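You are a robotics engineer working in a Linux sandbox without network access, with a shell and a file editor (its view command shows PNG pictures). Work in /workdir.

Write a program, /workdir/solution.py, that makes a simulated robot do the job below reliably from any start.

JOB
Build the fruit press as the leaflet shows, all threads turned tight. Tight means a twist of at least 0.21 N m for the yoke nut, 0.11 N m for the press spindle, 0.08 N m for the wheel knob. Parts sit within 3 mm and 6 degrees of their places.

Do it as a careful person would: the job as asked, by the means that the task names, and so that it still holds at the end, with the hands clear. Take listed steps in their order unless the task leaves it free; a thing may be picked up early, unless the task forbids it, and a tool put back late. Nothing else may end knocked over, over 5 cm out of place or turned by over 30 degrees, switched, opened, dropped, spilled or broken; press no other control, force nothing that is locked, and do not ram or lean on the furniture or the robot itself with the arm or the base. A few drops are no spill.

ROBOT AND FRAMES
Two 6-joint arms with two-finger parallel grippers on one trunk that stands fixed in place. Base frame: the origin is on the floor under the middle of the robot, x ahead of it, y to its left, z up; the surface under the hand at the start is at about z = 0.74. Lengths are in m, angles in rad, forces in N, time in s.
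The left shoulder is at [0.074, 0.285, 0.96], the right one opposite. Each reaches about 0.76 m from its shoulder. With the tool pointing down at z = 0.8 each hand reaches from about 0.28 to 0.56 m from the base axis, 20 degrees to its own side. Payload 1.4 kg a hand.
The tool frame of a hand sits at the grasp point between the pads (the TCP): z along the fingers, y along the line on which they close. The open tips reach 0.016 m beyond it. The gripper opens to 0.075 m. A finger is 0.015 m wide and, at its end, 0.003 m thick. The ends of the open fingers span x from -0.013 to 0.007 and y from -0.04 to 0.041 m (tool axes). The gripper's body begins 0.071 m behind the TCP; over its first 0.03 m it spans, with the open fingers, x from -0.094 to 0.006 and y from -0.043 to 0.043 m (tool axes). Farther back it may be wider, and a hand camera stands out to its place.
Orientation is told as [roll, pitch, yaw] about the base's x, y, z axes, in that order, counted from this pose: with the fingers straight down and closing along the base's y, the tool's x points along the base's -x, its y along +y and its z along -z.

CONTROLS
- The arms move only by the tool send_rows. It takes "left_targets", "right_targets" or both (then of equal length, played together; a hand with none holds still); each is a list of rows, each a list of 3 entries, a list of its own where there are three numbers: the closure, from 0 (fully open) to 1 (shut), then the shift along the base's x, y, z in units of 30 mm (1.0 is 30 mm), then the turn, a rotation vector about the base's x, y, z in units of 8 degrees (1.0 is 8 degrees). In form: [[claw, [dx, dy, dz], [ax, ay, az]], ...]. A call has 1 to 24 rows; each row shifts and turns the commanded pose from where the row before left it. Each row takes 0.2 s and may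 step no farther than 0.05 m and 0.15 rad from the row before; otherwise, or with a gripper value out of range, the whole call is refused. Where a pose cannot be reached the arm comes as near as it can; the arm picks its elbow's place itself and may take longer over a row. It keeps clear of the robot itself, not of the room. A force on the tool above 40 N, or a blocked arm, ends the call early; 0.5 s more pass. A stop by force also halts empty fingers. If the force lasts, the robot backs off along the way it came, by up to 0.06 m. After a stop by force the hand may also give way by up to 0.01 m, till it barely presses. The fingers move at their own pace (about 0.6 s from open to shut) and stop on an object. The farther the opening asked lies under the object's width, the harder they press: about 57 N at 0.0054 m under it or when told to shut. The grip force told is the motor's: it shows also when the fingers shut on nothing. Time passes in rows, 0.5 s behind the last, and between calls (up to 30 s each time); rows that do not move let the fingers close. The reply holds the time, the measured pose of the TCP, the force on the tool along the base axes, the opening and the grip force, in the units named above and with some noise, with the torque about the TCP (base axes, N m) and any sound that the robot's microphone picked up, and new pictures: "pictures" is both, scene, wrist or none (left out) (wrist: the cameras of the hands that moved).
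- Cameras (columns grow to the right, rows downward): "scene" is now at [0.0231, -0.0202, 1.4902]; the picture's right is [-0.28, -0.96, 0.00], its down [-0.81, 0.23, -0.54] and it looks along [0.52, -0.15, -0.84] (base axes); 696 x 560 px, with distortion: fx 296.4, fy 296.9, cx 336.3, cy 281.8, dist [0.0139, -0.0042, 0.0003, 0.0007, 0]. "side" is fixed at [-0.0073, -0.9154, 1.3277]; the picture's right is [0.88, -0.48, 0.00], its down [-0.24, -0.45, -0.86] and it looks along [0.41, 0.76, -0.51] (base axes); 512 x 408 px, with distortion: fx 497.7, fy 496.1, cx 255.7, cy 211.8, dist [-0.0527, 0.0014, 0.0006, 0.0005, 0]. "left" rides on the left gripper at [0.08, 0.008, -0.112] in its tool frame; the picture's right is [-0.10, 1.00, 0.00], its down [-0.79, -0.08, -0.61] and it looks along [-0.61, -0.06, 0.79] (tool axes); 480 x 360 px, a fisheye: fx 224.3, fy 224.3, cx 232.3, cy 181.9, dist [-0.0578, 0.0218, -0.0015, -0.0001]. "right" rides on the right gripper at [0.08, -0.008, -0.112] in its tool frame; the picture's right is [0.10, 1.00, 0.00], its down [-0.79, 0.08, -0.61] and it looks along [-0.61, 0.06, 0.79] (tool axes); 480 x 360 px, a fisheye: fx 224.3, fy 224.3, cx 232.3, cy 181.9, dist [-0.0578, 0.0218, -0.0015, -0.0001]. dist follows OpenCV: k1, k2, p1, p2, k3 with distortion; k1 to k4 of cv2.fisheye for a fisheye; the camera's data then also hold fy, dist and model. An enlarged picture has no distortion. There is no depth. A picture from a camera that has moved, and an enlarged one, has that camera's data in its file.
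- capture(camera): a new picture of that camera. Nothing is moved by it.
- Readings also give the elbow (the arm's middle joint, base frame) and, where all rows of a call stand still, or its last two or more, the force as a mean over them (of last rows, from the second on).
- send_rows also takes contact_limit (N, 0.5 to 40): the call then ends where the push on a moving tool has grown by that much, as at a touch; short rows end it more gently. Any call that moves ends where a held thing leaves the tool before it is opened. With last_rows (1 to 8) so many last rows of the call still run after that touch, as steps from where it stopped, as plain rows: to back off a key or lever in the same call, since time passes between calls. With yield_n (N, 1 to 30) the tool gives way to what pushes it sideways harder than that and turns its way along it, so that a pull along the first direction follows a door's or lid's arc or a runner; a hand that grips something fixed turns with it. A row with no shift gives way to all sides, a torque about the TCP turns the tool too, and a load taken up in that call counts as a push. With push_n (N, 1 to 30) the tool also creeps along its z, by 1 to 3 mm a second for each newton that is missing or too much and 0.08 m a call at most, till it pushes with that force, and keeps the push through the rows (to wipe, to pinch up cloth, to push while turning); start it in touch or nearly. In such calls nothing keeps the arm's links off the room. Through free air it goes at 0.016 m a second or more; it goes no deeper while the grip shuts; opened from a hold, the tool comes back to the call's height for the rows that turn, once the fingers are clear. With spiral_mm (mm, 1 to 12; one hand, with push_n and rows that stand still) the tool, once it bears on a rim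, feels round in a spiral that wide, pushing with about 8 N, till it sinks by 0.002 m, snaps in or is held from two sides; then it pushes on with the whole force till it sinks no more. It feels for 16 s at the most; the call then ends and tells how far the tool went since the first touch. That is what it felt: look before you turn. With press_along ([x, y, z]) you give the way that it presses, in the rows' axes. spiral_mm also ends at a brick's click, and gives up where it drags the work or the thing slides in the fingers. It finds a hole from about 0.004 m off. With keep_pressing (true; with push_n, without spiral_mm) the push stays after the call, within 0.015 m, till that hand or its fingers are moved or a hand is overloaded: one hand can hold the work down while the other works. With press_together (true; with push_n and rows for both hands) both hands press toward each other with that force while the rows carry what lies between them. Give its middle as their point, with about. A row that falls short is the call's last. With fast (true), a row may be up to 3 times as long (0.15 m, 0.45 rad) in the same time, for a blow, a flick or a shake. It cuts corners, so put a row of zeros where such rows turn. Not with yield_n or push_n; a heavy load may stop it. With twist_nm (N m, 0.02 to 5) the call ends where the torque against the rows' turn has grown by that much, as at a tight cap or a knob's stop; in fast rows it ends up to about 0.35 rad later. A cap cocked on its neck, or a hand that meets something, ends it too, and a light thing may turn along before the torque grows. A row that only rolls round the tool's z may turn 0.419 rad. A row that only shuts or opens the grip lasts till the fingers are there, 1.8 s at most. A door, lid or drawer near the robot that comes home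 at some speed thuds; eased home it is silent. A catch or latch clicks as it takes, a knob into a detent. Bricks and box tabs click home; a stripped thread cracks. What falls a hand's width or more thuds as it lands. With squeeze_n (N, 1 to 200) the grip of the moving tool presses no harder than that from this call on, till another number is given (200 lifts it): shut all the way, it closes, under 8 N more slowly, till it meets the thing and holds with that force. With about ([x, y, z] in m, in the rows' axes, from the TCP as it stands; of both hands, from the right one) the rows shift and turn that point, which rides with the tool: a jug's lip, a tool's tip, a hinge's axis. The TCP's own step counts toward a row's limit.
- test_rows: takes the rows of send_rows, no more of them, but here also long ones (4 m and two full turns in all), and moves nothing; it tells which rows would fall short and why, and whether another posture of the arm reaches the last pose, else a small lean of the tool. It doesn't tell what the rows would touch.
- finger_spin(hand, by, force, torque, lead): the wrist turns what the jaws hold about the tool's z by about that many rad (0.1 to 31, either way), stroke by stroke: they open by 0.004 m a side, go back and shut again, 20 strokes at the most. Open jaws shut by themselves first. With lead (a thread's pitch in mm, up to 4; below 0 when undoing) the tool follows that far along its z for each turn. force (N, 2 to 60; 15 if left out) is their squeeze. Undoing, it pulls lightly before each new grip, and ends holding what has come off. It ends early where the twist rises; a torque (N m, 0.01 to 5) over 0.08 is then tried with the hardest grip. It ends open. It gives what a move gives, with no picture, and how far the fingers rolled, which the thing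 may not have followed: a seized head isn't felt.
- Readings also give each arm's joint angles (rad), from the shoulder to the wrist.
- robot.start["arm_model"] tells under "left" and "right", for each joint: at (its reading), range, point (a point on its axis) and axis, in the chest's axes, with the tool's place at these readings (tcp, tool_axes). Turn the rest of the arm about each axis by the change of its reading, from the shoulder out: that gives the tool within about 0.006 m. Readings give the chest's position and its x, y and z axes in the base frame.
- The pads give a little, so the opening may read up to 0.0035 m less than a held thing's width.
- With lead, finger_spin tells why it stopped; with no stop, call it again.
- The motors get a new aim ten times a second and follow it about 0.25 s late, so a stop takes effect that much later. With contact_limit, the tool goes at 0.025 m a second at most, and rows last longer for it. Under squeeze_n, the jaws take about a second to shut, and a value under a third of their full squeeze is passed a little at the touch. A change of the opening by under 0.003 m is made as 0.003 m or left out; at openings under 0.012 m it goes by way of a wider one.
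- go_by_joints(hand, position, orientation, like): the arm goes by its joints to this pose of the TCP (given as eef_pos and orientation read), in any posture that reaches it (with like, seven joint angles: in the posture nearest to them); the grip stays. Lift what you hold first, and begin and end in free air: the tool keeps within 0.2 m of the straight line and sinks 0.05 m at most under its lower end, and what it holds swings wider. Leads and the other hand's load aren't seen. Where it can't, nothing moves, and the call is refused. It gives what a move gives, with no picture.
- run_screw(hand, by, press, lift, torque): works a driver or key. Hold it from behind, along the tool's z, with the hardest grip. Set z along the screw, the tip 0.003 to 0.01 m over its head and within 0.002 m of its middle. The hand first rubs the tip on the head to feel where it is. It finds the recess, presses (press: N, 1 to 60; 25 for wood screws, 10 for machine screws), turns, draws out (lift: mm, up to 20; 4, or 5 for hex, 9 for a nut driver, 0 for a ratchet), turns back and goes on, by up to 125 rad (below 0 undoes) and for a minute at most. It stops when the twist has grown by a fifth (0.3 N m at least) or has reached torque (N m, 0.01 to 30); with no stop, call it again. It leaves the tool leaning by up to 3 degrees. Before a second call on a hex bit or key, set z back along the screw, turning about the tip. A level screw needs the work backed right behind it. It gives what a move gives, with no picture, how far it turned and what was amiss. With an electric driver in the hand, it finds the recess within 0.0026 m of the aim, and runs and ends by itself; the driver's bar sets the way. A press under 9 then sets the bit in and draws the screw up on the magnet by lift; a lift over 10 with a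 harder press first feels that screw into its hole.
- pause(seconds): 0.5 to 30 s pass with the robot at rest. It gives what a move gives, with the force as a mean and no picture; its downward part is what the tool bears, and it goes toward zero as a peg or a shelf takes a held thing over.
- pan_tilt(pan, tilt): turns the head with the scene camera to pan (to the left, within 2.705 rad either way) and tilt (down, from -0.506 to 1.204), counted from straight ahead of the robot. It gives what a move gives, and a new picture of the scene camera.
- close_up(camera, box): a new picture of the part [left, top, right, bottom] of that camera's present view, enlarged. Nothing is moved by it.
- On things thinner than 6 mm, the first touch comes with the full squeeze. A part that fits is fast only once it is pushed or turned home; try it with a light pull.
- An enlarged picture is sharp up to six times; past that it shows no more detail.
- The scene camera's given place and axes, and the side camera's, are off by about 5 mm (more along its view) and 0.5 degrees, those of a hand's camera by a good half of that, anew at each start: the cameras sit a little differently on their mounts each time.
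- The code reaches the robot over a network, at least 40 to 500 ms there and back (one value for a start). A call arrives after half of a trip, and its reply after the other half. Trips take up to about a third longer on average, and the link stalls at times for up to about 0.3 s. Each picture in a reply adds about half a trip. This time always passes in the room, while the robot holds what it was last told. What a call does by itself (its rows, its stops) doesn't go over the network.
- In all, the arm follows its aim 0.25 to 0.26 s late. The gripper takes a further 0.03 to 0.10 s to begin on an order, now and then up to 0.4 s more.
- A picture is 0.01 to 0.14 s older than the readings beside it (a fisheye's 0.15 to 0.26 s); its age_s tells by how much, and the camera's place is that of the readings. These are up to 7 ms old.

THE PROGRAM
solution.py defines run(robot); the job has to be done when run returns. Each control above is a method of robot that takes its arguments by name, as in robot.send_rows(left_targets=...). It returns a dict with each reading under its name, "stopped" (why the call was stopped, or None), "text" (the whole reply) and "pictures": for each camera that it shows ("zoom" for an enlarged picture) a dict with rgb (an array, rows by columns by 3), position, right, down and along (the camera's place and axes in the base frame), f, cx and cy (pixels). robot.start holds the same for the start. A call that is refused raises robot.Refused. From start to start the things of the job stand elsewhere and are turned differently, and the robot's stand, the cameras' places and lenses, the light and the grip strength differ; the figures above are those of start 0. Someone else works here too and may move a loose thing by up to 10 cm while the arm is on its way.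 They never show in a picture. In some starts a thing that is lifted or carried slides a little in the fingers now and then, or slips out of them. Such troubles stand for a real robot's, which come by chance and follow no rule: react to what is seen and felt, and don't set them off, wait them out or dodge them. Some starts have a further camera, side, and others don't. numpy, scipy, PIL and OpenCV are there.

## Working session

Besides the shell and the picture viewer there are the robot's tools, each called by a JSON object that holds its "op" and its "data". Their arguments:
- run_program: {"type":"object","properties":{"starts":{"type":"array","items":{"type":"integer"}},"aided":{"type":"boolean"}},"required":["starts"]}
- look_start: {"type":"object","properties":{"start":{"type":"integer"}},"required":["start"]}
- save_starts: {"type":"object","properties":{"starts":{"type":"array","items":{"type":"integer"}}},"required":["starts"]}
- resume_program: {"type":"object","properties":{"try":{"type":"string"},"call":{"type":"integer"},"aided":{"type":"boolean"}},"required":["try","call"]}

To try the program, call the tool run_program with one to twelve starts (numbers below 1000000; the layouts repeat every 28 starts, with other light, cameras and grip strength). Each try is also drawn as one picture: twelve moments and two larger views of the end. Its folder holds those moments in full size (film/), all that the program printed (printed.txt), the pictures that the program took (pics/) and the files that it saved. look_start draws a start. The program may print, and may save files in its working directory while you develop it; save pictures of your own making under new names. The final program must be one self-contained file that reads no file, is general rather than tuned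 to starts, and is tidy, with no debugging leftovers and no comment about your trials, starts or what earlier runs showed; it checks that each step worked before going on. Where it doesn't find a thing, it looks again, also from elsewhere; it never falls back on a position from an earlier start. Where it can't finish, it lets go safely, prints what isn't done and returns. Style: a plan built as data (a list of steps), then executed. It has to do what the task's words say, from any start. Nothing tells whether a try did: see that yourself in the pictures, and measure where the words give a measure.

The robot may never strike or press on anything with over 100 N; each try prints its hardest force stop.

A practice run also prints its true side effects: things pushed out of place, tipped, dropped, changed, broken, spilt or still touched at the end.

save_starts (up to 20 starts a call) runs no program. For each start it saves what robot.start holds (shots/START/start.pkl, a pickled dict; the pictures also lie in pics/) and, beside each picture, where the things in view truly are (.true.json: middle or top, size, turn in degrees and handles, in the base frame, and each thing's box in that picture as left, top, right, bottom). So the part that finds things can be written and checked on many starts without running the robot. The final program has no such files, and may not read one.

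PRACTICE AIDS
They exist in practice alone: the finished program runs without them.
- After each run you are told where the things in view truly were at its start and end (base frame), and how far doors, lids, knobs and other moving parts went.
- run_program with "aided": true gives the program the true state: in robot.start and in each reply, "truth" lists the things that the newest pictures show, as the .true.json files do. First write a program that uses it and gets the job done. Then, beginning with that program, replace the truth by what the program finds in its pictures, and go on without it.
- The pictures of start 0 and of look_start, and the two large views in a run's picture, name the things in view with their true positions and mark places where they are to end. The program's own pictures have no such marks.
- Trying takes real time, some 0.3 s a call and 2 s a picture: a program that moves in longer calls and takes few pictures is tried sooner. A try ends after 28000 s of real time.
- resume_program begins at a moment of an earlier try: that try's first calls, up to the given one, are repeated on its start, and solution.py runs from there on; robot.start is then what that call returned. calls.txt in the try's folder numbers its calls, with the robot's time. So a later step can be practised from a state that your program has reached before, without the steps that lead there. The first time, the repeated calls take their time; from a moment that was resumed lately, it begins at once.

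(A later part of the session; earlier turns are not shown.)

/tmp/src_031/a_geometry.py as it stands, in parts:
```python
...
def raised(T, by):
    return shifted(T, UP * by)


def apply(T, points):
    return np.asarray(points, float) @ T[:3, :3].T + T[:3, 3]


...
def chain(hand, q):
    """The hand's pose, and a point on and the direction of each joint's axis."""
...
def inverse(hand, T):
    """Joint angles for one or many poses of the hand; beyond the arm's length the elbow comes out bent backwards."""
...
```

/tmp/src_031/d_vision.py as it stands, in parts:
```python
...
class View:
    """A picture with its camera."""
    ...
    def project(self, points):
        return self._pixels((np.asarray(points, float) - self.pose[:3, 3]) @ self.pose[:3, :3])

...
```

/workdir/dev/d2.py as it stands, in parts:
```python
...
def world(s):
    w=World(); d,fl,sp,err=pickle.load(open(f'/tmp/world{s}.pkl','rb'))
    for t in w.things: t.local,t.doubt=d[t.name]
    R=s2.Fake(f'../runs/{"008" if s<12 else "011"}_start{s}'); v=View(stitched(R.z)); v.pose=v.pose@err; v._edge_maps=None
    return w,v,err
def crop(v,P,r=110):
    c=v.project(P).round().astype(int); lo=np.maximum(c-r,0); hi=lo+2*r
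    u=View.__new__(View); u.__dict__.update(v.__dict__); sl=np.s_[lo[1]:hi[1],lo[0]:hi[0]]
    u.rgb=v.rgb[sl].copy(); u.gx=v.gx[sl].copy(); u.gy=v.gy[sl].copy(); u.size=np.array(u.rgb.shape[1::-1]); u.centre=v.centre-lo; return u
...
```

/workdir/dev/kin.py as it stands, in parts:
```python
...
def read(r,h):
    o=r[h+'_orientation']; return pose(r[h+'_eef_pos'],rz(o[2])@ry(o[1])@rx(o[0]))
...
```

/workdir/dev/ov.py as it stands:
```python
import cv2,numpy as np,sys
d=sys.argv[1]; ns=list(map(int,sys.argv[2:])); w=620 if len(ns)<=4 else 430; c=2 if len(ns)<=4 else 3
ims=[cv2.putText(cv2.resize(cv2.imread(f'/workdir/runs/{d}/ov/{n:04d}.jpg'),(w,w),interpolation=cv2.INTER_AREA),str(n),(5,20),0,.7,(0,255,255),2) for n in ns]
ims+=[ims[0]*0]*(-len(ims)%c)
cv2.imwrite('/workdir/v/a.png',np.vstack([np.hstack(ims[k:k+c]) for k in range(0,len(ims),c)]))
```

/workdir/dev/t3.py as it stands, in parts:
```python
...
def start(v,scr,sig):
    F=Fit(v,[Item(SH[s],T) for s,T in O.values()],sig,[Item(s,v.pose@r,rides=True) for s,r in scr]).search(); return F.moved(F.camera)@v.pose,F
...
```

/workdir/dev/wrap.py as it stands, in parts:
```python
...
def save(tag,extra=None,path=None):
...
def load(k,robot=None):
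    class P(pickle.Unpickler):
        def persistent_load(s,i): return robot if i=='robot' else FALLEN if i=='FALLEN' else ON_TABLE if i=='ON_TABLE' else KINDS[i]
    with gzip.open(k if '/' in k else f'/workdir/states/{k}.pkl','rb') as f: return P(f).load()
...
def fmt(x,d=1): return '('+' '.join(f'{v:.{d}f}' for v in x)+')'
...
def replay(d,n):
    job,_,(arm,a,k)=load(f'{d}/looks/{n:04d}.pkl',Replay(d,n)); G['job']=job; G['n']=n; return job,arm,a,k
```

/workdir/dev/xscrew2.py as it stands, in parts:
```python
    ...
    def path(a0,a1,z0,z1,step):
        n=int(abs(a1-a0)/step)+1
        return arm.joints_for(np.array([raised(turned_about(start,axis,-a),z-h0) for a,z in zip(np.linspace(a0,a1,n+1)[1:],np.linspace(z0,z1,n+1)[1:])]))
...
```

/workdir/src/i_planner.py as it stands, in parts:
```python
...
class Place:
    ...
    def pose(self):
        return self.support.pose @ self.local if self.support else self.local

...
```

```bash
cd /workdir; cat src/a_geometry.py | sed -n 95,177p; python3 - <<'E'
from PIL import Image
im=Image.open('runs/032_start0/film/10_1022s.png'); print(im.size)
w,h=im.size
im.crop((int(w*.35),int(h*.3),int(w*.85),int(h*.75))).resize((1044,756),Image.LANCZOS).save('v/a.png')
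E
```

```text
def blend(A, B, share):
    turn = rlog(B[:3, :3] @ A[:3, :3].T)
    return pose(A[:3, 3] + share * (B[:3, 3] - A[:3, 3]), rexp(share * turn) @ A[:3, :3])


def yaw_of(T):
    return np.arctan2(T[1, 0] - T[0, 1], T[0, 0] + T[1, 1])


def tilt_of(T):
    return np.arccos(np.clip(T[2, 2], -1, 1))


def wrap(angle, period=2 * np.pi):
    return (angle + period / 2) % period - period / 2


def heading(angle):
    return np.array([np.cos(angle), np.sin(angle), 0.0])


def bearing(vector):
    return np.arctan2(vector[1], vector[0])


# ---------------------------------------------------------------- arm kinematics
# Joints, alike for both arms: azimuth, shoulder, elbow, wrist pitch, wrist side tilt, roll.

SHOULDER = {'left': np.array([0.06, 0.3, 0.96]), 'right': np.array([0.06, -0.3, 0.96])}
WRIST = np.array([0.044, 0.0, 0.1663])
UPPER_ARM, FOREARM, FOREARM_BEND, WRIST_LINK = 0.264, np.hypot(0.245, 0.06), np.arctan2(0.245, 0.06), 0.074
STRAIGHT_ELBOW = np.pi / 2 - FOREARM_BEND
JOINT_LOW = np.array([-2.58, -1.5359, STRAIGHT_ELBOW + 0.15, -1.5359, -1.5359, -2.0595])
JOINT_HIGH = np.array([2.58, 2.0595, 3.0543, 1.5359, 1.5359, 2.0595])


def chain(hand, q):
    """The hand's pose, and a point on and the direction of each joint's axis."""
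    turn, pitch = rz(q[0]), q[1] + q[2] + q[3] - np.pi
    shoulder = SHOULDER[hand] + turn @ [0.02, 0, 0]
    elbow = shoulder + turn @ ry(q[1]) @ UP * UPPER_ARM
    knuckle = elbow + turn @ ry(q[1] + q[2] - STRAIGHT_ELBOW) @ UP * FOREARM
    link = turn @ ry(pitch)
    wrist = knuckle - link[:, 2] * WRIST_LINK
    R = link @ rx(q[4]) @ rz(q[5])
    points = np.array([SHOULDER[hand], shoulder, elbow, knuckle, wrist, wrist])
    axes = np.array([UP, turn[:, 1], turn[:, 1], turn[:, 1], link[:, 0], R[:, 2]])
    return pose(wrist - R @ WRIST, R), points, axes


def forward(hand, q):
    return chain(hand, q)[0]


def jacobian(hand, q):
    """How the grasp point moves and the hand turns with each joint, in the base's axes."""
    T, points, axes = chain(hand, q)
    return np.vstack([np.cross(axes, T[:3, 3] - points).T, axes.T])


def inverse(hand, T):
    """Joint angles for one or many poses of the hand; beyond the arm's length the elbow comes out bent backwards."""
    wrist = T[..., :3, 3] + T[..., :3, :3] @ WRIST - SHOULDER[hand]
    azimuth = np.arctan2(wrist[..., 1], wrist[..., 0])
    c, s = np.cos(azimuth)[..., None], np.sin(azimuth)[..., None]
    outward, across = c * T[..., 0, :3] + s * T[..., 1, :3], c * T[..., 1, :3] - s * T[..., 0, :3]
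    pitch = np.arctan2(outward[..., 2], T[..., 2, 2])
    x = np.hypot(wrist[..., 0], wrist[..., 1]) - 0.02 + WRIST_LINK * np.sin(pitch)
    z = wrist[..., 2] + WRIST_LINK * np.cos(pitch)
    cosine = (x * x + z * z - UPPER_ARM ** 2 - FOREARM ** 2) / (2 * UPPER_ARM * FOREARM)
    bend = np.arccos(np.clip(cosine, -1, 1)) - np.sqrt(np.maximum(2 * cosine - 2, 0))
    shoulder = np.arctan2(x, z) - np.arctan2(FOREARM * np.sin(bend), UPPER_ARM + FOREARM * np.cos(bend))
    elbow = bend + STRAIGHT_ELBOW
    return np.stack([azimuth, shoulder, elbow, pitch + np.pi - shoulder - elbow,
                     -np.arcsin(np.clip(across[..., 2], -1, 1)), np.arctan2(across[..., 0], across[..., 1])], -1)


def joint_room(q):
    """How far the nearest joint is from its end (rad); 0.1 rad also stand for 0.01 m that the arm can still stretch."""
    bend, least = q[..., 2] - STRAIGHT_ELBOW, JOINT_LOW[2] - STRAIGHT_ELBOW
    stretch = (UPPER_ARM + FOREARM) / 8 * (bend * np.abs(bend) - least ** 2)
    return np.minimum(np.minimum(q - JOINT_LOW + [0, 0, 9, 0, 0, 0], JOINT_HIGH - q).min(-1), 10 * stretch)
(640, 400)
```

View /workdir/v/a.png

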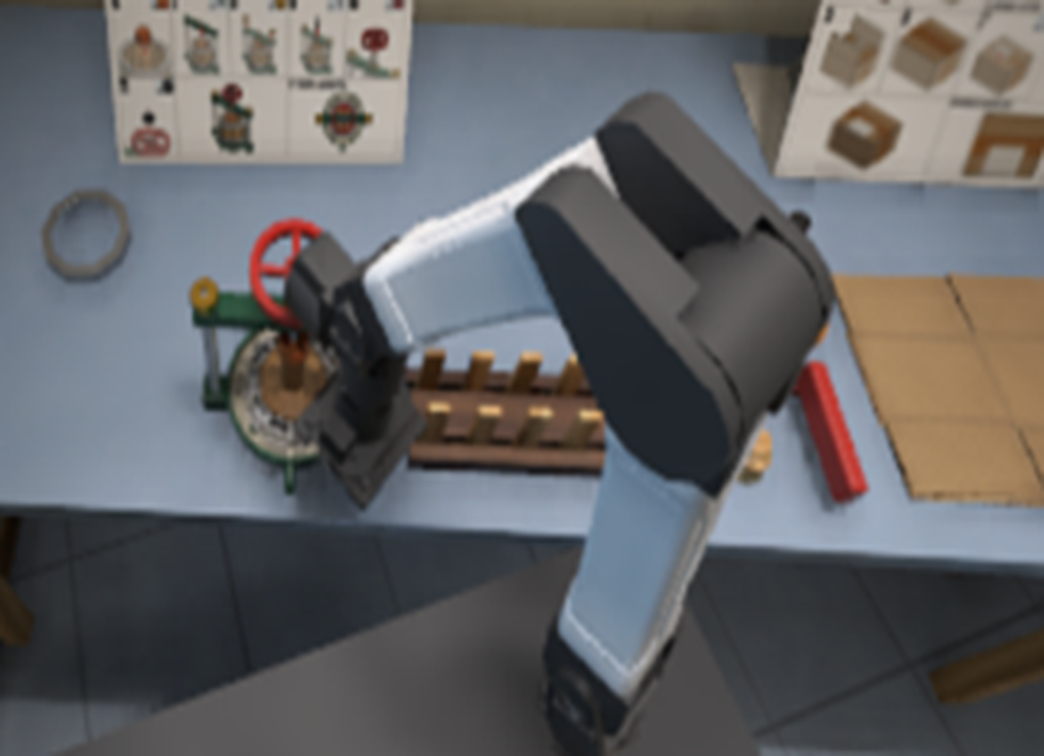

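```bash
cd /workdir; export OMP_NUM_THREADS=1 OPENBLAS_NUM_THREADS=1; cat dev/lib.py | head -30; cat > dev/t1.py <<'E'
from wrap import *
for n in (450,453,464):
    job,arm,a,k=replay('runs/032_start0',n)
    for dz in (0,-.02):
        T,pts,ax=chain(arm.hand,inverse(arm.hand,raised(arm.pose,dz)))
        x=ax[4]; y=ax[3]; L=pose(pts[4],np.c_[x,y,np.cross(x,y)])
        w=job.world.wheel; S=apply(inv(L)@w.pose,w.kind.shape.skin)*1e3
        print(n,dz,'wrist',fmt(pts[4]*1e3),'wheel in link',fmt(apply(inv(L),w.middle)*1e3), 'top',S[:,2].max().round(1))
        for x0 in range(20,130,10):
            s=S[(S[:,0]>x0)&(S[:,0]<x0+10)]
            if len(s): print('   x',x0,'y',s[:,1].min().round(),s[:,1].max().round(),'z',s[:,2].max().round())
E
cd dev; python3 - <<'E'
import os,sys
os.chdir('/workdir'); sys.path.insert(0,'dev'); exec(open('dev/t1.py').read())
E
ls /workdir/start0/pics; ls /workdir/shots | head -30
```

```text
import sys,glob,json,pickle,time,os
for _f in sorted(glob.glob('/workdir/src/*.py')): exec(compile(open(_f).read(),_f,'exec'))
np.set_printoptions(precision=4,suppress=True,linewidth=170)
U=np.r_[[1000]*3,[57.3]*3]
def loadpic(path):
    if path.endswith('.png'): path=path[:-4]
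    p=json.load(open(path+'.json')); p['rgb']=cv2.imread(path+'.png')[...,::-1].copy(); return p
def draw(F,k=2,gamma=0.7,im=None):
    if im is None: im=cv2.resize((255*(F.view.rgb[...,::-1]/255.)**gamma).astype('uint8'),None,fx=k,fy=k,interpolation=cv2.INTER_CUBIC)
    if len(getattr(F,'owner',[])):
        px=F.view.project(F._points()[0]); hits=F.hits if len(getattr(F,'hits',[]))==len(px) else np.zeros(len(px))
        for u,h in zip(px,hits):
            cv2.circle(im,tuple(int(v) for v in ((u+.5)*k-.5)*16),12,(0,255,0) if h>.5 else (0,0,255),-1,cv2.LINE_AA,4)
    return im
def truth(s): 
    out={}
    for f in glob.glob(f'/workdir/shots/{s}/pics/*.true.json'):
        t=json.load(open(f)); 
        for x in (t if isinstance(t,list) else t['things']): out[x['name'],tuple(x['centre'])]=x
    return list(out.values())
DEBUG=os.environ.get('DEBUG')
450 0 wrist (308.7 -182.8 1022.3) wheel in link (120.3 -16.1 -74.0) top -66.6
   x 70 y -38.0 4.0 z -70.0
   x 80 y -49.0 18.0 z -69.0
   x 90 y -56.0 24.0 z -69.0
   x 100 y -60.0 28.0 z -68.0
   x 110 y -62.0 30.0 z -67.0
   x 120 y -62.0 30.0 z -67.0
450 -0.02 wrist (308.7 -182.8 1002.3) wheel in link (119.8 -16.1 -54.0) top -46.6
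   x 70 y -38.0 4.0 z -50.0
   x 80 y -49.0 18.0 z -49.0
   x 90 y -57.0 24.0 z -49.0
   x 100 y -60.0 28.0 z -48.0
   x 110 y -62.0 30.0 z -47.0
   x 120 y -62.0 30.0 z -47.0
453 0 wrist (309.9 -185.2 971.2) wheel in link (117.5 -12.2 -29.5) top -22.8
   x 70 y -37.0 14.0 z -23.0
   x 80 y -48.0 24.0 z -23.0
   x 90 y -54.0 30.0 z -23.0
   x 100 y -57.0 33.0 z -23.0
   x 110 y -58.0 34.0 z -23.0
   x 120 y -58.0 34.0 z -23.0
453 -0.02 wrist (309.9 -185.2 951.2) wheel in link (118.1 -12.2 -9.5) top -2.8
   x 70 y -37.0 11.0 z -3.0
   x 80 y -48.0 22.0 z -3.0
   x 90 y -54.0 30.0 z -3.0
   x 100 y -57.0 33.0 z -3.0
   x 110 y -58.0 34.0 z -3.0
   x 120 y -58.0 34.0 z -3.0
464 0 wrist (310.5 -186.6 971.3) wheel in link (117.9 -9.8 -29.0) top -22.3
   x 70 y -35.0 16.0 z -23.0
   x 80 y -46.0 26.0 z -23.0
   x 90 y -51.0 32.0 z -23.0
   x 100 y -55.0 35.0 z -22.0
   x 110 y -56.0 36.0 z -22.0
   x 120 y -56.0 36.0 z -23.0
464 -0.02 wrist (310.5 -186.6 951.3) wheel in link (118.6 -9.8 -9.1) top -2.3
   x 70 y -32.0 13.0 z -3.0
   x 80 y -43.0 24.0 z -3.0
   x 90 y -51.0 32.0 z -3.0
   x 100 y -55.0 35.0 z -2.0
   x 110 y -56.0 36.0 z -2.0
   x 120 y -56.0 36.0 z -3.0
000_left.json
000_left.png
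000_right.json
000_right.png
000_scene.json
000_scene.png
000_side.json
000_side.png
0
1
10
11
12
13
14
15
16
17
18
19
2
3
4
5
6
7
8
9
```

```bash
cd /workdir; export OMP_NUM_THREADS=1 OPENBLAS_NUM_THREADS=1; cat > dev/t1.py <<'E'
import sys; sys.path.insert(0,'/workdir/dev')
from wrap import *
st=pickle.load(open('shots/0/start.pkl','rb'))
class R: start=st
ims=[]
for cam in ('side','scene'):
  v=View(st['pictures'][cam])
  for hand in HANDS:
    a=Arm(R,hand); T,pts,ax=chain(hand,a.motors)
    x=ax[4]; y=ax[3]; L=pose(pts[4],np.c_[x,y,np.cross(x,y)])
    k=5; c=v.project(pts[4][None])[0]
    im=cv2.warpAffine((255*(st['pictures'][cam]['rgb'][...,::-1]/255.)**.55).astype('uint8'),np.array([[k,0,300-k*c[0]],[0,k,280-k*c[1]]]),(600,560),flags=cv2.INTER_CUBIC)
    def P(p): return tuple(((v.project(apply(L,np.array(p,float)[None]*MM))[0]-c)*k+[300,280]).astype(int).tolist())
    for x0 in (0,40,80):
        for a0,a1 in zip(np.linspace(0,6.28,17),np.linspace(0,6.28,17)[1:]):
            cv2.line(im,P((x0,29*np.cos(a0),29*np.sin(a0))),P((x0,29*np.cos(a1),29*np.sin(a1))),(0,255,0) if x0 else (0,0,255),1)
    cv2.line(im,P((0,0,0)),P((0,0,74)),(255,255,0),1); cv2.line(im,P((0,0,0)),P((80,0,0)),(0,255,255),1)
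    ims.append(im)
cv2.imwrite('v/a.png',np.vstack([np.hstack(ims[:2]),np.hstack(ims[2:])]))
E
python3 dev/t1.py
```

```text
(no output)
```

View /workdir/v/a.png

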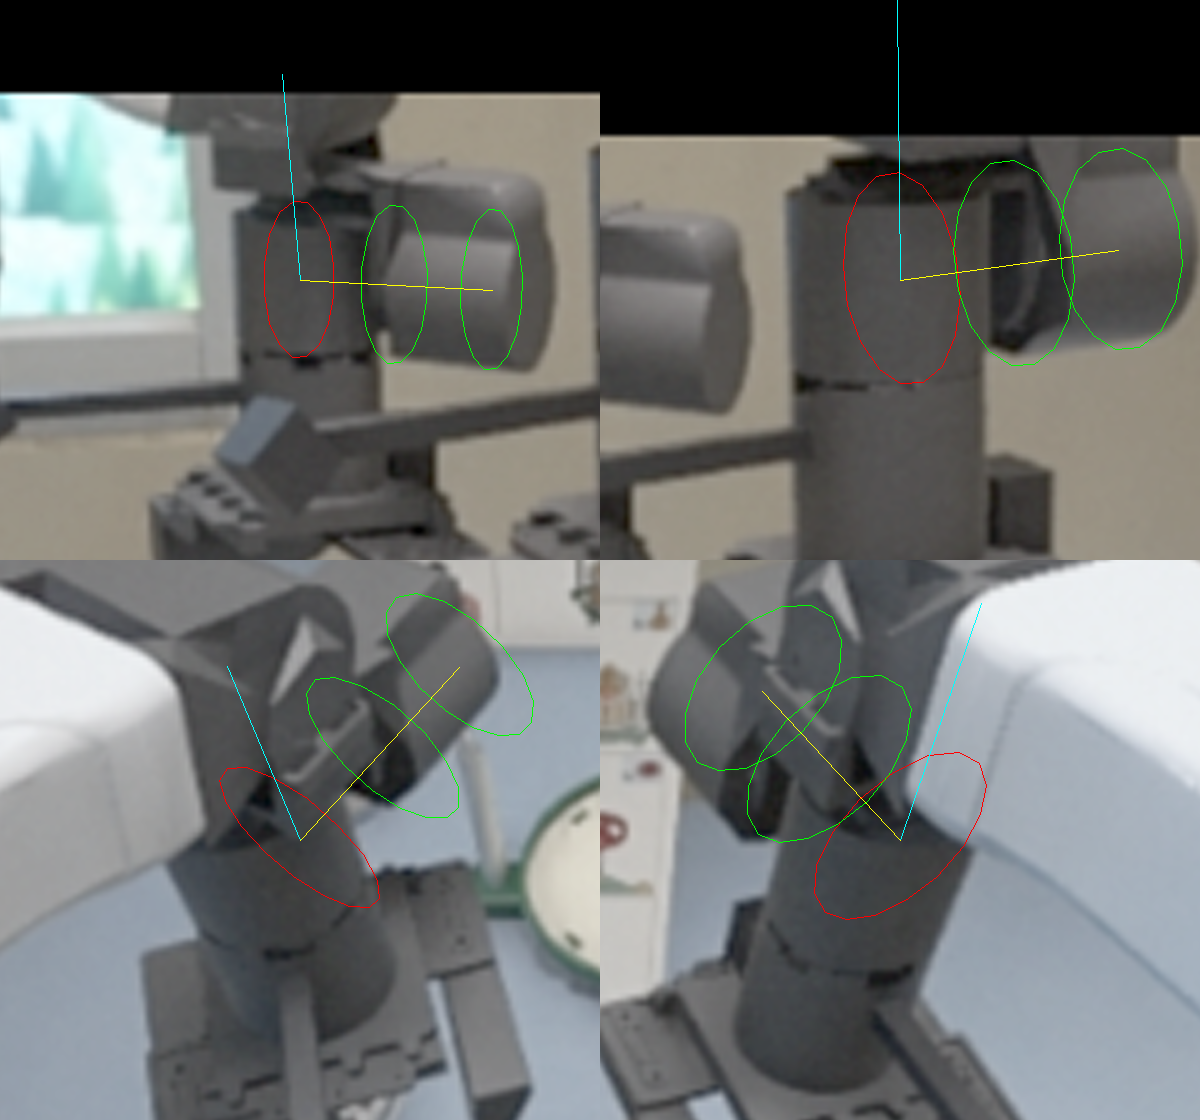

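```bash
cd /workdir; python3 dev/sm.py runs/032_start13 2>&1 | grep -v "TEXT None hardest" | cut -c1-170 | tail -48; grep -n "AT " runs/032_start13/log.txt | head -70 | cut -c1-120
```

```text
== runs/032_start13
13 thrust cap right 0/0 10/10 1.1 >table @6 put@25 calls 12+9 looks 7 (-1.0 1.8 0.0 0.0 0.0 0.0)
34 first nut left 10/10 10/10 1.4 >table @33 put@48 calls 14+9 looks 7 (1.2 0.7 0.0 0.0 0.0 0.0)
57 knob right 0/0 10/10 1.3 >table @56 put@65 calls 8+9 looks 4 (1.5 2.6 0.0 0.0 0.0 0.0)
  74 PULL (-166.6 -33.8 0.0)
  96 TEXT stopped in row 2 (right hand): the arm was blocked; the commanded pose is now the measured one stopped in row 2 (right hand):
  101 PULL (-86.9 -23.6 0.0)
  120 TEXT stopped in row 2 (right hand): the arm was blocked; the commanded pose is now the measured one stopped in row 2 (right hand):
  125 PULL (-38.8 -9.9 0.0)
147 sieve left 20/20 10/10 2.4 @146 put@155 calls 8+13 looks 5 (0.7 -0.8 -0.5 -0.1 -0.2 0.1)
168 press block right 40/40 10/10 6.3 @167 put@177 calls 9+12 looks 5 (2.1 -0.5 -0.5 0.1 -0.7 0.0)
189 thrust cap right 10/11 10/10 1.4 @188 put@195 calls 6+12 looks 5 (-0.0 -0.3 0.1 -0.4 0.9 0.0)
207 yoke right 10/10 10/10 1.9 @206 put@213 calls 6+9 looks 4 (-0.3 0.0 -0.5 -0.3 -0.0 -0.1)
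222 first nut right 0/0 10/10 4.1 @221 put@232
  244 NOTE caught True screw@244
  272 TEXT stopped in row 4 (right hand): the torque grew by the amount asked; the commanded pose is now the measured one stopped in row
  274 TEXT stopped in row 6 (right hand): the torque grew by the amount asked; the commanded pose is now the measured one stopped in row
  275 SCREWED first nut True calls 10+47 looks 6 (0.6 -0.3 1.6 -0.2 -0.5 -15.1)
  279 NOTE slide second nut left 64 (783 223 748) (-99.4 10.6 0.0)
  295 NOTE slid (687 233 748)
295 second nut left 40/40 10/10 12.9 @294 put@304
  315 NOTE caught True calls 9+15 looks 5 (0.8 0.0 9.6 0.3 1.0 -0.5) screw@327
  413 TEXT stopped in row 5 (right hand): the torque grew by the amount asked; the commanded pose is now the measured one stopped in row
  415 TEXT stopped in row 4 (right hand): the torque grew by the amount asked; the commanded pose is now the measured one stopped in row
  416 SCREWED second nut True
420 spindle right 20/20 10/10 5.6 @419 calls 5+0 looks 3 (246.5 247.4 -105.0 0.0 -0.1 -48.3)
425 spindle right 20/20 10/10 5.7 @422 put@432 screw@440
  489 TEXT stopped in row 4 (right hand): the torque grew by the amount asked; the commanded pose is now the measured one stopped in row
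  491 TEXT stopped in row 4 (right hand): the torque grew by the amount asked; the commanded pose is now the measured one stopped in row
  492 SCREWED spindle True calls 7+64 looks 5 (0.4 0.9 1.6 0.3 1.0 -179.3)
496 hand wheel left 40/41 10/10 6.7 @495 put@503 calls 7+15 looks 6 (0.0 0.1 0.7 -0.0 0.4 -0.3)
518 knob right 20/19 10/10 5.3 @517 put@525
  536 NOTE caught True
  622 TEXT stopped in row 3 (right hand): the torque grew by the amount asked; the commanded pose is now the measured one stopped in row
  657 TEXT stopped in row 2 (right hand): the torque grew by the amount asked; the commanded pose is now the measured one stopped in row
  !lib.Blocked: the right arm stopped in row 2 (right hand): the torque grew by the amount asked; the commanded pose is now the measured one
  !AssertionError: lost
613:[537] AT probe 3 0.5
615:[538] AT probe 6 0.4
616:[538] AT stroke 2.0943951023931953 h 0.007949089577632296
618:[539] AT grip 0 h 7.9 yaw 0.7 M 0.01 F (2 1 3) w 25.2
620:[540] AT turned 0 h 7.2 yaw 120.1 M 0.05 F (-4 -4 -2) w 24.8
623:[542] AT seen 0 False 7.5
625:[543] AT grip 1 h 5.0 yaw -0.4 M 0.01 F (-0 -1 1) w 24.8
627:[544] AT turned 1 h 4.0 yaw 119.9 M 0.03 F (-3 -3 -3) w 24.8
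631:[547] AT seen 1 False 7.1
633:[548] AT grip 2 h 7.9 yaw 0.3 M -0.06 F (3 0 1) w 25.9
635:[549] AT turned 2 h 7.2 yaw 118.9 M 0.05 F (-3 -1 1) w 25.9
638:[551] AT seen 2 False 6.7
640:[552] AT grip 3 h 4.7 yaw 0.1 M -0.04 F (-1 -0 2) w 24.8
642:[553] AT turned 3 h 3.7 yaw 120.1 M 0.03 F (-4 -4 -4) w 24.8
646:[556] AT seen 3 True 7.0
648:[557] AT grip 4 h 5.6 yaw 0.1 M 0.01 F (2 2 1) w 25.2
650:[558] AT turned 4 h 5.0 yaw 119.7 M 0.05 F (-4 -4 -0) w 24.8
653:[560] AT seen 4 False 6.6
655:[561] AT grip 5 h 4.4 yaw -0.0 M -0.02 F (2 -1 4) w 25.9
657:[562] AT turned 5 h 3.9 yaw 120.4 M 0.03 F (-4 -5 -4) w 25.9
661:[565] AT seen 5 False 6.2
663:[566] AT grip 6 h 6.1 yaw -0.2 M -0.04 F (2 1 1) w 24.8
665:[567] AT turned 6 h 5.4 yaw 120.3 M 0.03 F (-5 -4 -1) w 24.1
668:[569] AT seen 6 False 5.8
670:[570] AT grip 7 h 3.0 yaw -0.4 M -0.02 F (1 0 2) w 25.5
672:[571] AT turned 7 h 2.1 yaw 119.6 M 0.06 F (-2 -2 -2) w 25.2
675:[573] AT seen 7 False 5.4
677:[574] AT grip 8 h 0.0 yaw -0.0 M -0.03 F (0 -1 1) w 25.9
679:[575] AT turned 8 h -0.8 yaw 120.5 M 0.03 F (-3 -4 -4) w 25.9
683:[578] AT seen 8 False 5.0
685:[579] AT grip 9 h 5.0 yaw 0.3 M 0.00 F (3 1 2) w 24.5
687:[580] AT turned 9 h 4.3 yaw 119.5 M 0.09 F (-3 -3 -1) w 24.1
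691:[583] AT seen 9 False 4.6
693:[584] AT grip 10 h 4.7 yaw -0.0 M -0.01 F (0 -0 -1) w 25.5
695:[585] AT turned 10 h 3.9 yaw 119.4 M 0.06 F (-3 -2 0) w 25.5
699:[588] AT seen 10 False 4.2
701:[589] AT grip 11 h 4.2 yaw 0.0 M -0.07 F (3 2 1) w 25.5
703:[590] AT turned 11 h 3.5 yaw 120.1 M 0.05 F (1 -1 1) w 25.5
707:[593] AT seen 11 True 4.3
709:[594] AT grip 12 h 3.8 yaw 0.1 M 0.00 F (3 1 0) w 24.1
711:[595] AT turned 12 h 2.9 yaw 119.8 M 0.06 F (-3 -3 0) w 24.1
715:[598] AT seen 12 False 3.9
717:[599] AT grip 13 h 3.5 yaw -0.2 M 0.00 F (2 1 1) w 25.5
719:[600] AT turned 13 h 2.7 yaw 119.3 M 0.05 F (-1 -2 0) w 25.5
723:[603] AT seen 13 True 3.8
725:[604] AT grip 14 h 3.0 yaw 0.1 M -0.02 F (1 0 1) w 25.5
727:[605] AT turned 14 h 2.2 yaw 119.7 M 0.04 F (-2 -2 -0) w 25.5
730:[607] AT seen 14 False 3.4
732:[608] AT grip 15 h -0.2 yaw -0.2 M -0.02 F (1 0 2) w 24.1
734:[609] AT turned 15 h -1.1 yaw 119.8 M 0.06 F (-0 -1 -1) w 24.1
738:[612] AT seen 15 False 3.0
740:[613] AT grip 16 h 0.4 yaw -0.2 M -0.01 F (1 1 -0) w 25.5
742:[614] AT turned 16 h -0.0 yaw 120.2 M 0.08 F (-1 -2 1) w 25.5
745:[616] AT seen 16 False 2.6
747:[617] AT grip 17 h 0.2 yaw -0.2 M 0.02 F (0 -0 1) w 25.9
749:[618] AT turned 17 h -0.5 yaw 119.4 M 0.14 F (-2 -3 -2) w 25.5
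752:[620] AT seen 17 False 2.2
754:[621] AT grip 18 h 0.7 yaw -0.1 M 0.02 F (-1 -1 2) w 24.1
756:[623] AT blocked h 0.5 yaw 5.1 M -0.04 F (-1 -0 -2) w 24.1
758:[624] AT a 0.12 h 0.6 yaw 5.4 M 0.15 F (3 2 -4) w 24.1
760:[625] AT a 0.16 h 0.8 yaw 7.0 M 0.15 F (4 2 1) w 24.1
762:[626] AT a 0.19 h 0.7 yaw 9.2 M 0.16 F (3 1 -0) w 24.1
764:[627] AT a 0.23 h 0.7 yaw 10.7 M 0.19 F (2 1 -3) w 24.1
766:[628] AT a 0.26 h 0.7 yaw 12.5 M 0.21 F (2 1 -1) w 24.1
768:[629] AT a 0.30 h 0.6 yaw 13.6 M 0.39 F (6 2 0) w 24.1
770:[630] AT a 0.33 h 0.6 yaw 14.4 M 0.63 F (3 1 -0) w 24.1
772:[631] AT a 0.37 h 0.8 yaw 15.5 M 0.83 F (4 -1 -2) w 24.1
774:[632] AT a 0.40 h 0.7 yaw 16.7 M 0.90 F (4 -2 -1) w 24.5
776:[633] AT a 0.44 h 0.7 yaw 18.6 M 0.91 F (4 -0 -2) w 24.5
778:[634] AT a 0.47 h 0.9 yaw 21.5 M 0.81 F (5 0 -1) w 24.8
```

```bash
cd /workdir; grep -n "AT \|TEXT" runs/032_start13/log.txt | sed -n '82,135p' | cut -c1-140; grep -B0 -A8 "tug" runs/032_start13/log.txt runs/032_start0/log.txt -h | grep -v STATE| cut -c1-120 | grep "tug\|lag\|caught" | head -40;  python3 dev/ov.py 032_start13 530 542 556 593 620 ; ls runs/032_start13/ov | tail -8
```

```text
784:[637] AT a 0.58 h 0.8 yaw 28.0 M 0.60 F (4 0 -1) w 25.5
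786:[638] AT a 0.61 h 0.8 yaw 30.4 M 0.61 F (3 0 -2) w 25.9
788:[639] AT a 0.65 h 0.9 yaw 33.0 M 0.49 F (4 0 -1) w 25.9
790:[640] AT a 0.68 h 0.8 yaw 35.0 M 0.49 F (4 1 -1) w 25.9
792:[641] AT a 0.72 h 0.8 yaw 37.6 M 0.45 F (4 -0 -2) w 25.9
794:[642] AT a 0.75 h 0.8 yaw 39.9 M 0.40 F (4 1 -3) w 25.5
796:[643] AT a 0.79 h 1.0 yaw 41.8 M 0.37 F (1 -1 -7) w 25.5
798:[644] AT a 0.82 h 0.9 yaw 44.3 M 0.31 F (-0 -2 -4) w 25.5
800:[645] AT a 0.86 h 1.1 yaw 47.0 M 0.20 F (-1 -2 -4) w 25.2
802:[646] AT a 0.89 h 1.1 yaw 49.2 M 0.08 F (-1 -2 -3) w 24.8
804:[647] AT a 0.93 h 0.9 yaw 51.6 M 0.03 F (0 -0 -3) w 24.8
806:[648] AT a 0.96 h 0.9 yaw 53.8 M -0.01 F (0 -1 -3) w 24.5
808:[649] AT a 1.00 h 0.7 yaw 55.3 M 0.10 F (1 -0 -2) w 24.5
810:[650] AT a 1.03 h 0.7 yaw 56.7 M 0.26 F (0 -2 -3) w 24.1
812:[651] AT a 1.07 h 0.8 yaw 57.9 M 0.38 F (0 -2 -4) w 24.1
814:[652] AT a 1.10 h 0.7 yaw 59.3 M 0.58 F (-0 -3 -5) w 24.1
816:[653] AT a 1.14 h 1.1 yaw 59.9 M 0.68 F (1 -2 -3) w 24.1
819:[655] AT seen 18 False 1.8
821:[656] AT grip 19 h 0.5 yaw -1.5 M -0.11 F (-0 -0 1) w 25.5
822:[657] TEXT stopped in row 2 (right hand): the torque grew by the amount asked; the commanded pose is now the measured one stopped in row
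823:[658] AT blocked h 0.3 yaw 0.4 M -0.11 F (-0 -0 -1) w 25.5
825:[659] AT a 0.04 h 0.5 yaw 1.0 M 0.14 F (-0 -1 1) w 25.2
827:[660] AT a 0.08 h 0.7 yaw 3.1 M -0.06 F (3 -0 1) w 24.8
829:[661] AT a 0.11 h 0.7 yaw 5.6 M 0.02 F (3 1 0) w 24.5
831:[662] AT a 0.15 h 0.6 yaw 7.2 M 0.05 F (1 -1 -1) w 24.5
833:[663] AT a 0.18 h 0.6 yaw 8.9 M 0.11 F (2 -0 -1) w 24.1
835:[664] AT a 0.22 h 0.6 yaw 10.6 M 0.15 F (3 0 -0) w 24.1
837:[665] AT a 0.25 h 0.6 yaw 12.0 M 0.29 F (3 -1 0) w 24.1
839:[666] AT a 0.29 h 0.7 yaw 13.5 M 0.40 F (3 0 0) w 24.1
841:[667] AT a 0.32 h 0.7 yaw 14.9 M 0.45 F (2 -1 -0) w 24.1
843:[668] AT a 0.36 h 0.8 yaw 16.0 M 0.66 F (4 -1 0) w 24.1
845:[669] AT a 0.39 h 0.7 yaw 18.0 M 0.59 F (1 -0 -1) w 24.5
847:[670] AT a 0.43 h 0.8 yaw 19.7 M 0.68 F (3 -1 2) w 24.5
849:[671] AT a 0.46 h 0.7 yaw 22.0 M 0.59 F (3 -0 1) w 24.8
851:[672] AT a 0.50 h 0.7 yaw 24.0 M 0.61 F (1 -1 -1) w 24.8
853:[673] AT a 0.53 h 0.6 yaw 26.2 M 0.56 F (3 1 1) w 24.8
855:[674] AT a 0.57 h 0.6 yaw 28.4 M 0.49 F (1 0 -0) w 24.8
857:[675] AT a 0.60 h 0.9 yaw 30.7 M 0.49 F (1 -2 -0) w 25.2
859:[676] AT a 0.64 h 1.5 yaw 35.6 M 0.06 F (-0 -0 1) w 18.5
[241] tug
[242]  r rows6 z188 lag (-7.0 8.7 3.2) (1.3 1.1 0.9) F (-4 2 1) M (-0.16 0.14 0.01) w28.7
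[243]  r rows10 z188 lag (6.6 -8.8 2.9) (-1.7 -1.6 -0.8) F (4 -2 -0) M (0.01 0.12 0.03) w29.0
[244]  r rows6 z188 lag (-0.6 0.1 3.0) (-0.6 -0.5 -0.1) F (-3 -0 -0) M (-0.10 -0.06 -0.02) w28.7
[244] NOTE caught True
[246]  r rows25 z187 lag (-0.1 1.7 2.2) (-0.0 0.1 0.6) F (-0 -1 -1) M (0.09 -0.26 0.06) w28.7
[247]  r rows13 z186 lag (-0.7 -1.0 -0.7) (-0.1 0.1 -0.1) F (0 0 1) M (0.02 0.04 -0.03) w49.7
[248]  r rows9 z184 lag (0.1 1.6 1.7) (0.0 -0.0 0.3) F (-0 0 -1) M (0.17 -0.43 0.08) w28.7
[312] tug
[313]  l rows5 z185 lag (13.0 1.4 4.3) (-0.6 -2.3 1.1) F (6 -4 -2) M (0.29 0.19 -0.01) w28.7
[314]  l rows9 z184 lag (-9.3 -0.4 2.2) (0.1 1.3 -0.8) F (-6 3 1) M (-0.27 -0.14 0.06) w28.7
[315]  l rows6 z185 lag (1.9 0.0 3.6) (-0.4 -0.4 -0.3) F (3 -2 1) M (-0.05 0.17 -0.07) w28.7
[315] NOTE caught True
[316]  l rows1 z184 lag (-0.1 0.0 -0.5) (0.1 0.0 0.1) F (0 1 3) M (-0.08 0.13 0.00) w28.7
[317]  l rows1 z184 lag (-0.3 -0.2 -0.4) (0.1 0.0 0.0) F (2 -1 0) M (0.05 0.02 -0.03) w49.7
[318]  l rows6 z211 lag (-0.4 -2.0 -3.0) (0.2 0.1 -0.2) F (-0 1 -1) M (0.03 -0.02 -0.01) w49.7
[533] tug
[534]  r rows5 z234 lag (6.7 8.8 3.3) (2.1 -1.2 0.2) F (4 3 1) M (-0.09 0.24 -0.04) w25.5
[535]  r rows10 z235 lag (-3.5 -9.1 3.5) (-1.2 0.8 -0.9) F (-4 -4 1) M (0.11 -0.05 0.02) w25.2
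[536]  r rows5 z234 lag (2.3 -1.1 3.4) (0.1 -0.2 -1.0) F (3 2 2) M (-0.09 0.25 -0.17) w25.2
[536] NOTE caught True
[537]  r rows3 z235 lag (2.1 -0.2 3.6) (0.7 -0.0 -0.5) F (1 1 1) M (-0.03 0.01 -0.02) w25.2
[538]  r rows3 z234 lag (1.9 0.2 6.5) (0.8 -0.2 -0.7) F (2 1 3) M (-0.05 0.09 0.02) w25.2
[252] tug
[253]  r rows6 z186 lag (-1.7 11.1 3.9) (2.0 -0.2 0.9) F (2 5 4) M (-0.26 0.42 -0.05) w28.5
[254]  r rows11 z183 lag (0.7 -10.9 0.9) (-1.9 -0.2 -1.3) F (-2 -4 -2) M (0.10 -0.10 0.00) w28.3
[255]  r rows6 z186 lag (0.1 0.3 3.9) (-0.1 -0.6 -0.7) F (1 3 2) M (-0.24 0.30 -0.15) w28.3
[255] NOTE caught True
[257]  r rows25 z186 lag (0.4 2.5 3.2) (0.7 0.4 0.3) F (2 1 3) M (0.25 -0.21 0.05) w27.0
[258]  r rows13 z186 lag (1.1 -0.1 -0.4) (0.1 0.1 -0.1) F (1 -1 0) M (0.00 0.04 0.01) w49.0
[259]  r rows9 z187 lag (0.4 1.7 4.3) (0.4 0.5 0.4) F (3 0 1) M (0.11 -0.07 0.01) w27.0
[331] tug
[332]  r rows5 z188 lag (1.9 9.4 1.9) (1.9 -1.1 0.6) F (4 4 0) M (-0.12 0.24 -0.01) w26.8
[333]  r rows8 z184 lag (-1.6 -10.5 -1.8) (-1.8 0.5 -0.5) F (-5 -5 -4) M (0.18 -0.25 0.03) w26.8
[334]  r rows5 z187 lag (1.0 -1.1 1.7) (-0.3 -0.6 -0.2) F (5 3 1) M (-0.16 0.22 -0.01) w26.8
[334] NOTE caught True
[335]  r rows23 z187 lag (0.3 -0.7 1.1) (-0.4 0.2 0.1) F (1 0 -2) M (-0.14 0.06 0.07) w26.8
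[336]  r rows13 z186 lag (-0.5 -0.6 -0.1) (-0.0 -0.1 -0.1) F (3 2 1) M (-0.01 0.04 -0.02) w49.8
[337]  r rows9 z185 lag (0.3 0.3 2.1) (-0.5 0.2 0.4) F (3 2 1) M (-0.13 -0.03 0.04) w26.8
0598.jpg
0603.jpg
0607.jpg
0612.jpg
0616.jpg
0620.jpg
0655.jpg
0680.jpg[ WARN:0@0.010] global loadsave.cpp:275 findDecoder imread_('/workdir/runs/032_start13/ov/0530.jpg'): can't open/read file: check file path/integrity
Traceback (most recent call last):
  File "/workdir/dev/ov.py", line 3, in <module>
    ims=[cv2.putText(cv2.resize(cv2.imread(f'/workdir/runs/{d}/ov/{n:04d}.jpg'),(w,w),interpolation=cv2.INTER_AREA),str(n),(5,20),0,.7,(0,255,255),2) for n in ns]
                     ~~~~~~~~~~^^^^^^^^^^^^^^^^^^^^^^^^^^^^^^^^^^^^^^^^^^^^^^^^^^^^^^^^^^^^^^^^^^^^^^^^^^^^^^^^^^^^
cv2.error: OpenCV(4.12.0) /io/opencv/modules/imgproc/src/resize.cpp:4208: error: (-215:Assertion failed) !ssize.empty() in function 'resize'
```

```bash
cd /workdir; ls runs/032_start13/ov | awk -F. '$1>520' | tr '\n' ' '; awk -F'[][]' '$2>=525 && $2<=542' runs/032_start13/log.txt | cut -c1-200; python3 dev/ov.py 032_start13 527 542 556 593 620 680; cat dev/ov.py
```

```text
0521.jpg 0522.jpg 0528.jpg 0531.jpg 0542.jpg 0547.jpg 0551.jpg 0556.jpg 0560.jpg 0565.jpg 0569.jpg 0573.jpg 0578.jpg 0583.jpg 0588.jpg 0593.jpg 0598.jpg 0603.jpg 0607.jpg 0612.jpg 0616.jpg 0620.jpg 0655.jpg 0680.jpg [525]  r rows1 z18 lag (0.4 0.1 -0.0) (-0.1 -0.2 -0.3) F (-0 -0 4) M (0.01 0.03 0.03) w25.5
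[525] STATE put 23f41be825ae call 525 t 998.8
[526]  r rows4 z71 lag (2.6 0.4 3.0) (-0.1 -0.6 -0.3) F (-0 0 -0) M (0.03 -0.03 0.00) w25.5
[527]  r rows17 z261 lag (0.3 -2.0 5.1) (0.4 -0.8 -0.3) F (2 0 0) M (0.00 0.02 -0.02) w25.5
[528]  LOOK r corr (-1.9 -1.5 -1.6) (-0.4 0.5 -0.5) base:201/84/79(-0.5 0.3 0.0) wheel:908/59/52 sieve:408/78/75 hoop:303/78/72 held 166/39/34 d(0.9 -0.0 0.6 -0.2 0.9 0.1) 0.3s
[529]  r rows9 z243 lag (0.5 1.6 -2.0) (0.0 0.5 0.4) F (2 1 1) M (-0.01 0.03 -0.02) w25.5
[530]  r rows13 z245 lag (-0.3 -0.5 -0.3) (0.2 0.0 -0.2) F (2 0 1) M (0.02 0.08 0.01) w25.5
[531]  LOOK r corr (-0.0 -0.2 -0.2) (-0.1 0.0 -0.0) base:191/84/80(0.0 -0.1 0.0) wheel:832/56/51 sieve:317/79/76 hoop:303/80/71 held 153/37/27 d(0.5 -0.1 0.4 0.0 4.0 -0.0) 0.3s
[532]  r rows11 z235 lag (0.9 0.9 2.7) (0.2 -0.2 0.0) F (3 1 2) M (-0.02 0.42 0.03) w25.5
[533]  r rows2 z235 lag (0.8 1.1 3.6) (0.3 -0.3 0.0) F (3 -0 4) M (-0.01 0.48 -0.01) w25.5
[533] tug
[534]  r rows5 z234 lag (6.7 8.8 3.3) (2.1 -1.2 0.2) F (4 3 1) M (-0.09 0.24 -0.04) w25.5
[535]  r rows10 z235 lag (-3.5 -9.1 3.5) (-1.2 0.8 -0.9) F (-4 -4 1) M (0.11 -0.05 0.02) w25.2
[536]  r rows5 z234 lag (2.3 -1.1 3.4) (0.1 -0.2 -1.0) F (3 2 2) M (-0.09 0.25 -0.17) w25.2
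[536] NOTE caught True
[536] STATE xscrew 8317deb001a6 call 536 t 1020.4
[537]  r rows3 z235 lag (2.1 -0.2 3.6) (0.7 -0.0 -0.5) F (1 1 1) M (-0.03 0.01 -0.02) w25.2
[537] AT probe 3 0.5
[538]  r rows3 z234 lag (1.9 0.2 6.5) (0.8 -0.2 -0.7) F (2 1 3) M (-0.05 0.09 0.02) w25.2
[538] AT probe 6 0.4
[538] AT stroke 2.0943951023931953 h 0.007949089577632296
[539]  r rows1 z234 lag (2.0 0.2 6.5) (0.8 -0.2 -0.7) F (2 1 3) M (-0.01 0.01 0.01) w25.2
[539] AT grip 0 h 7.9 yaw 0.7 M 0.01 F (2 1 3) w 25.2
[540]  r rows15 z234 lag (1.0 -0.6 2.8) (-0.6 -0.3 -0.1) F (-4 -4 -2) M (0.08 -0.06 0.05) w24.8
[540] AT turned 0 h 7.2 yaw 120.1 M 0.05 F (-4 -4 -2) w 24.8
[541]  r rows11 z236 lag (0.8 -0.2 -1.7) (-0.6 0.1 -0.0) F (-1 -0 1) M (-0.02 0.03 -0.03) w45.8
[542]  LOOK r corr (-0.1 0.4 -0.0) (0.1 -0.0 0.1) knob:169/29/23(0.2 0.2 0.0) wheel:782/49/44 base:399/85/82 hoop:303/79/68 0.3s
[542] AT seen 0 False 7.5
import cv2,numpy as np,sys
d=sys.argv[1]; ns=list(map(int,sys.argv[2:])); w=620 if len(ns)<=4 else 430; c=2 if len(ns)<=4 else 3
ims=[cv2.putText(cv2.resize(cv2.imread(f'/workdir/runs/{d}/ov/{n:04d}.jpg'),(w,w),interpolation=cv2.INTER_AREA),str(n),(5,20),0,.7,(0,255,255),2) for n in ns]
ims+=[ims[0]*0]*(-len(ims)%c)
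cv2.imwrite('/workdir/v/a.png',np.vstack([np.hstack(ims[k:k+c]) for k in range(0,len(ims),c)]))[ WARN:0@0.008] global loadsave.cpp:275 findDecoder imread_('/workdir/runs/032_start13/ov/0527.jpg'): can't open/read file: check file path/integrity
Traceback (most recent call last):
  File "/workdir/dev/ov.py", line 3, in <module>
    ims=[cv2.putText(cv2.resize(cv2.imread(f'/workdir/runs/{d}/ov/{n:04d}.jpg'),(w,w),interpolation=cv2.INTER_AREA),str(n),(5,20),0,.7,(0,255,255),2) for n in ns]
                     ~~~~~~~~~~^^^^^^^^^^^^^^^^^^^^^^^^^^^^^^^^^^^^^^^^^^^^^^^^^^^^^^^^^^^^^^^^^^^^^^^^^^^^^^^^^^^^
cv2.error: OpenCV(4.12.0) /io/opencv/modules/imgproc/src/resize.cpp:4208: error: (-215:Assertion failed) !ssize.empty() in function 'resize'
```

View /workdir/v/a.png

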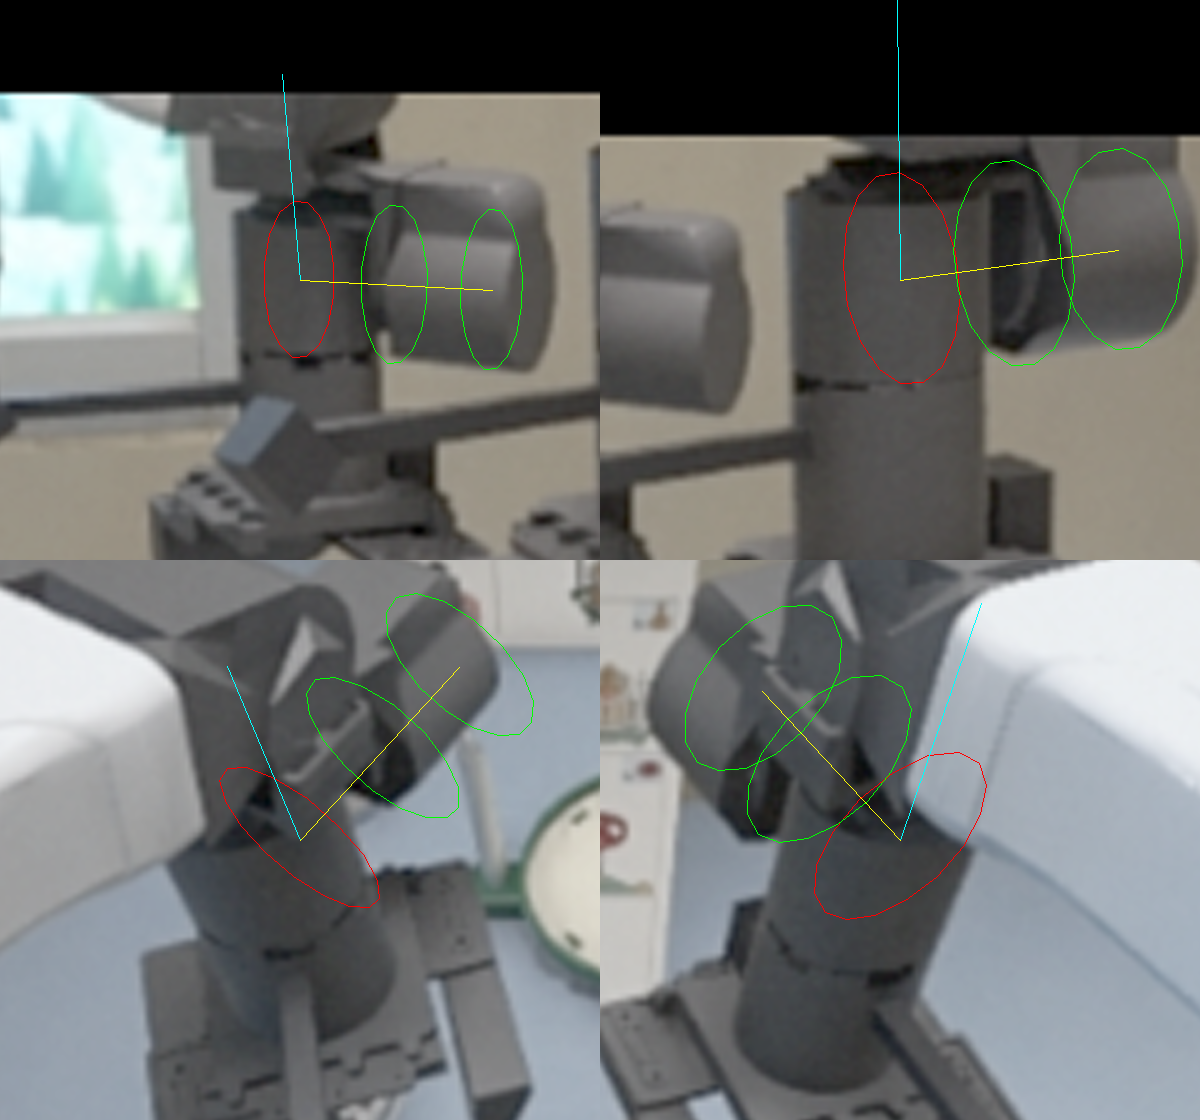

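```bash
cd /workdir; python3 dev/ov.py 032_start13 522 531 542 556 620 680
```

```text
(no output)
```

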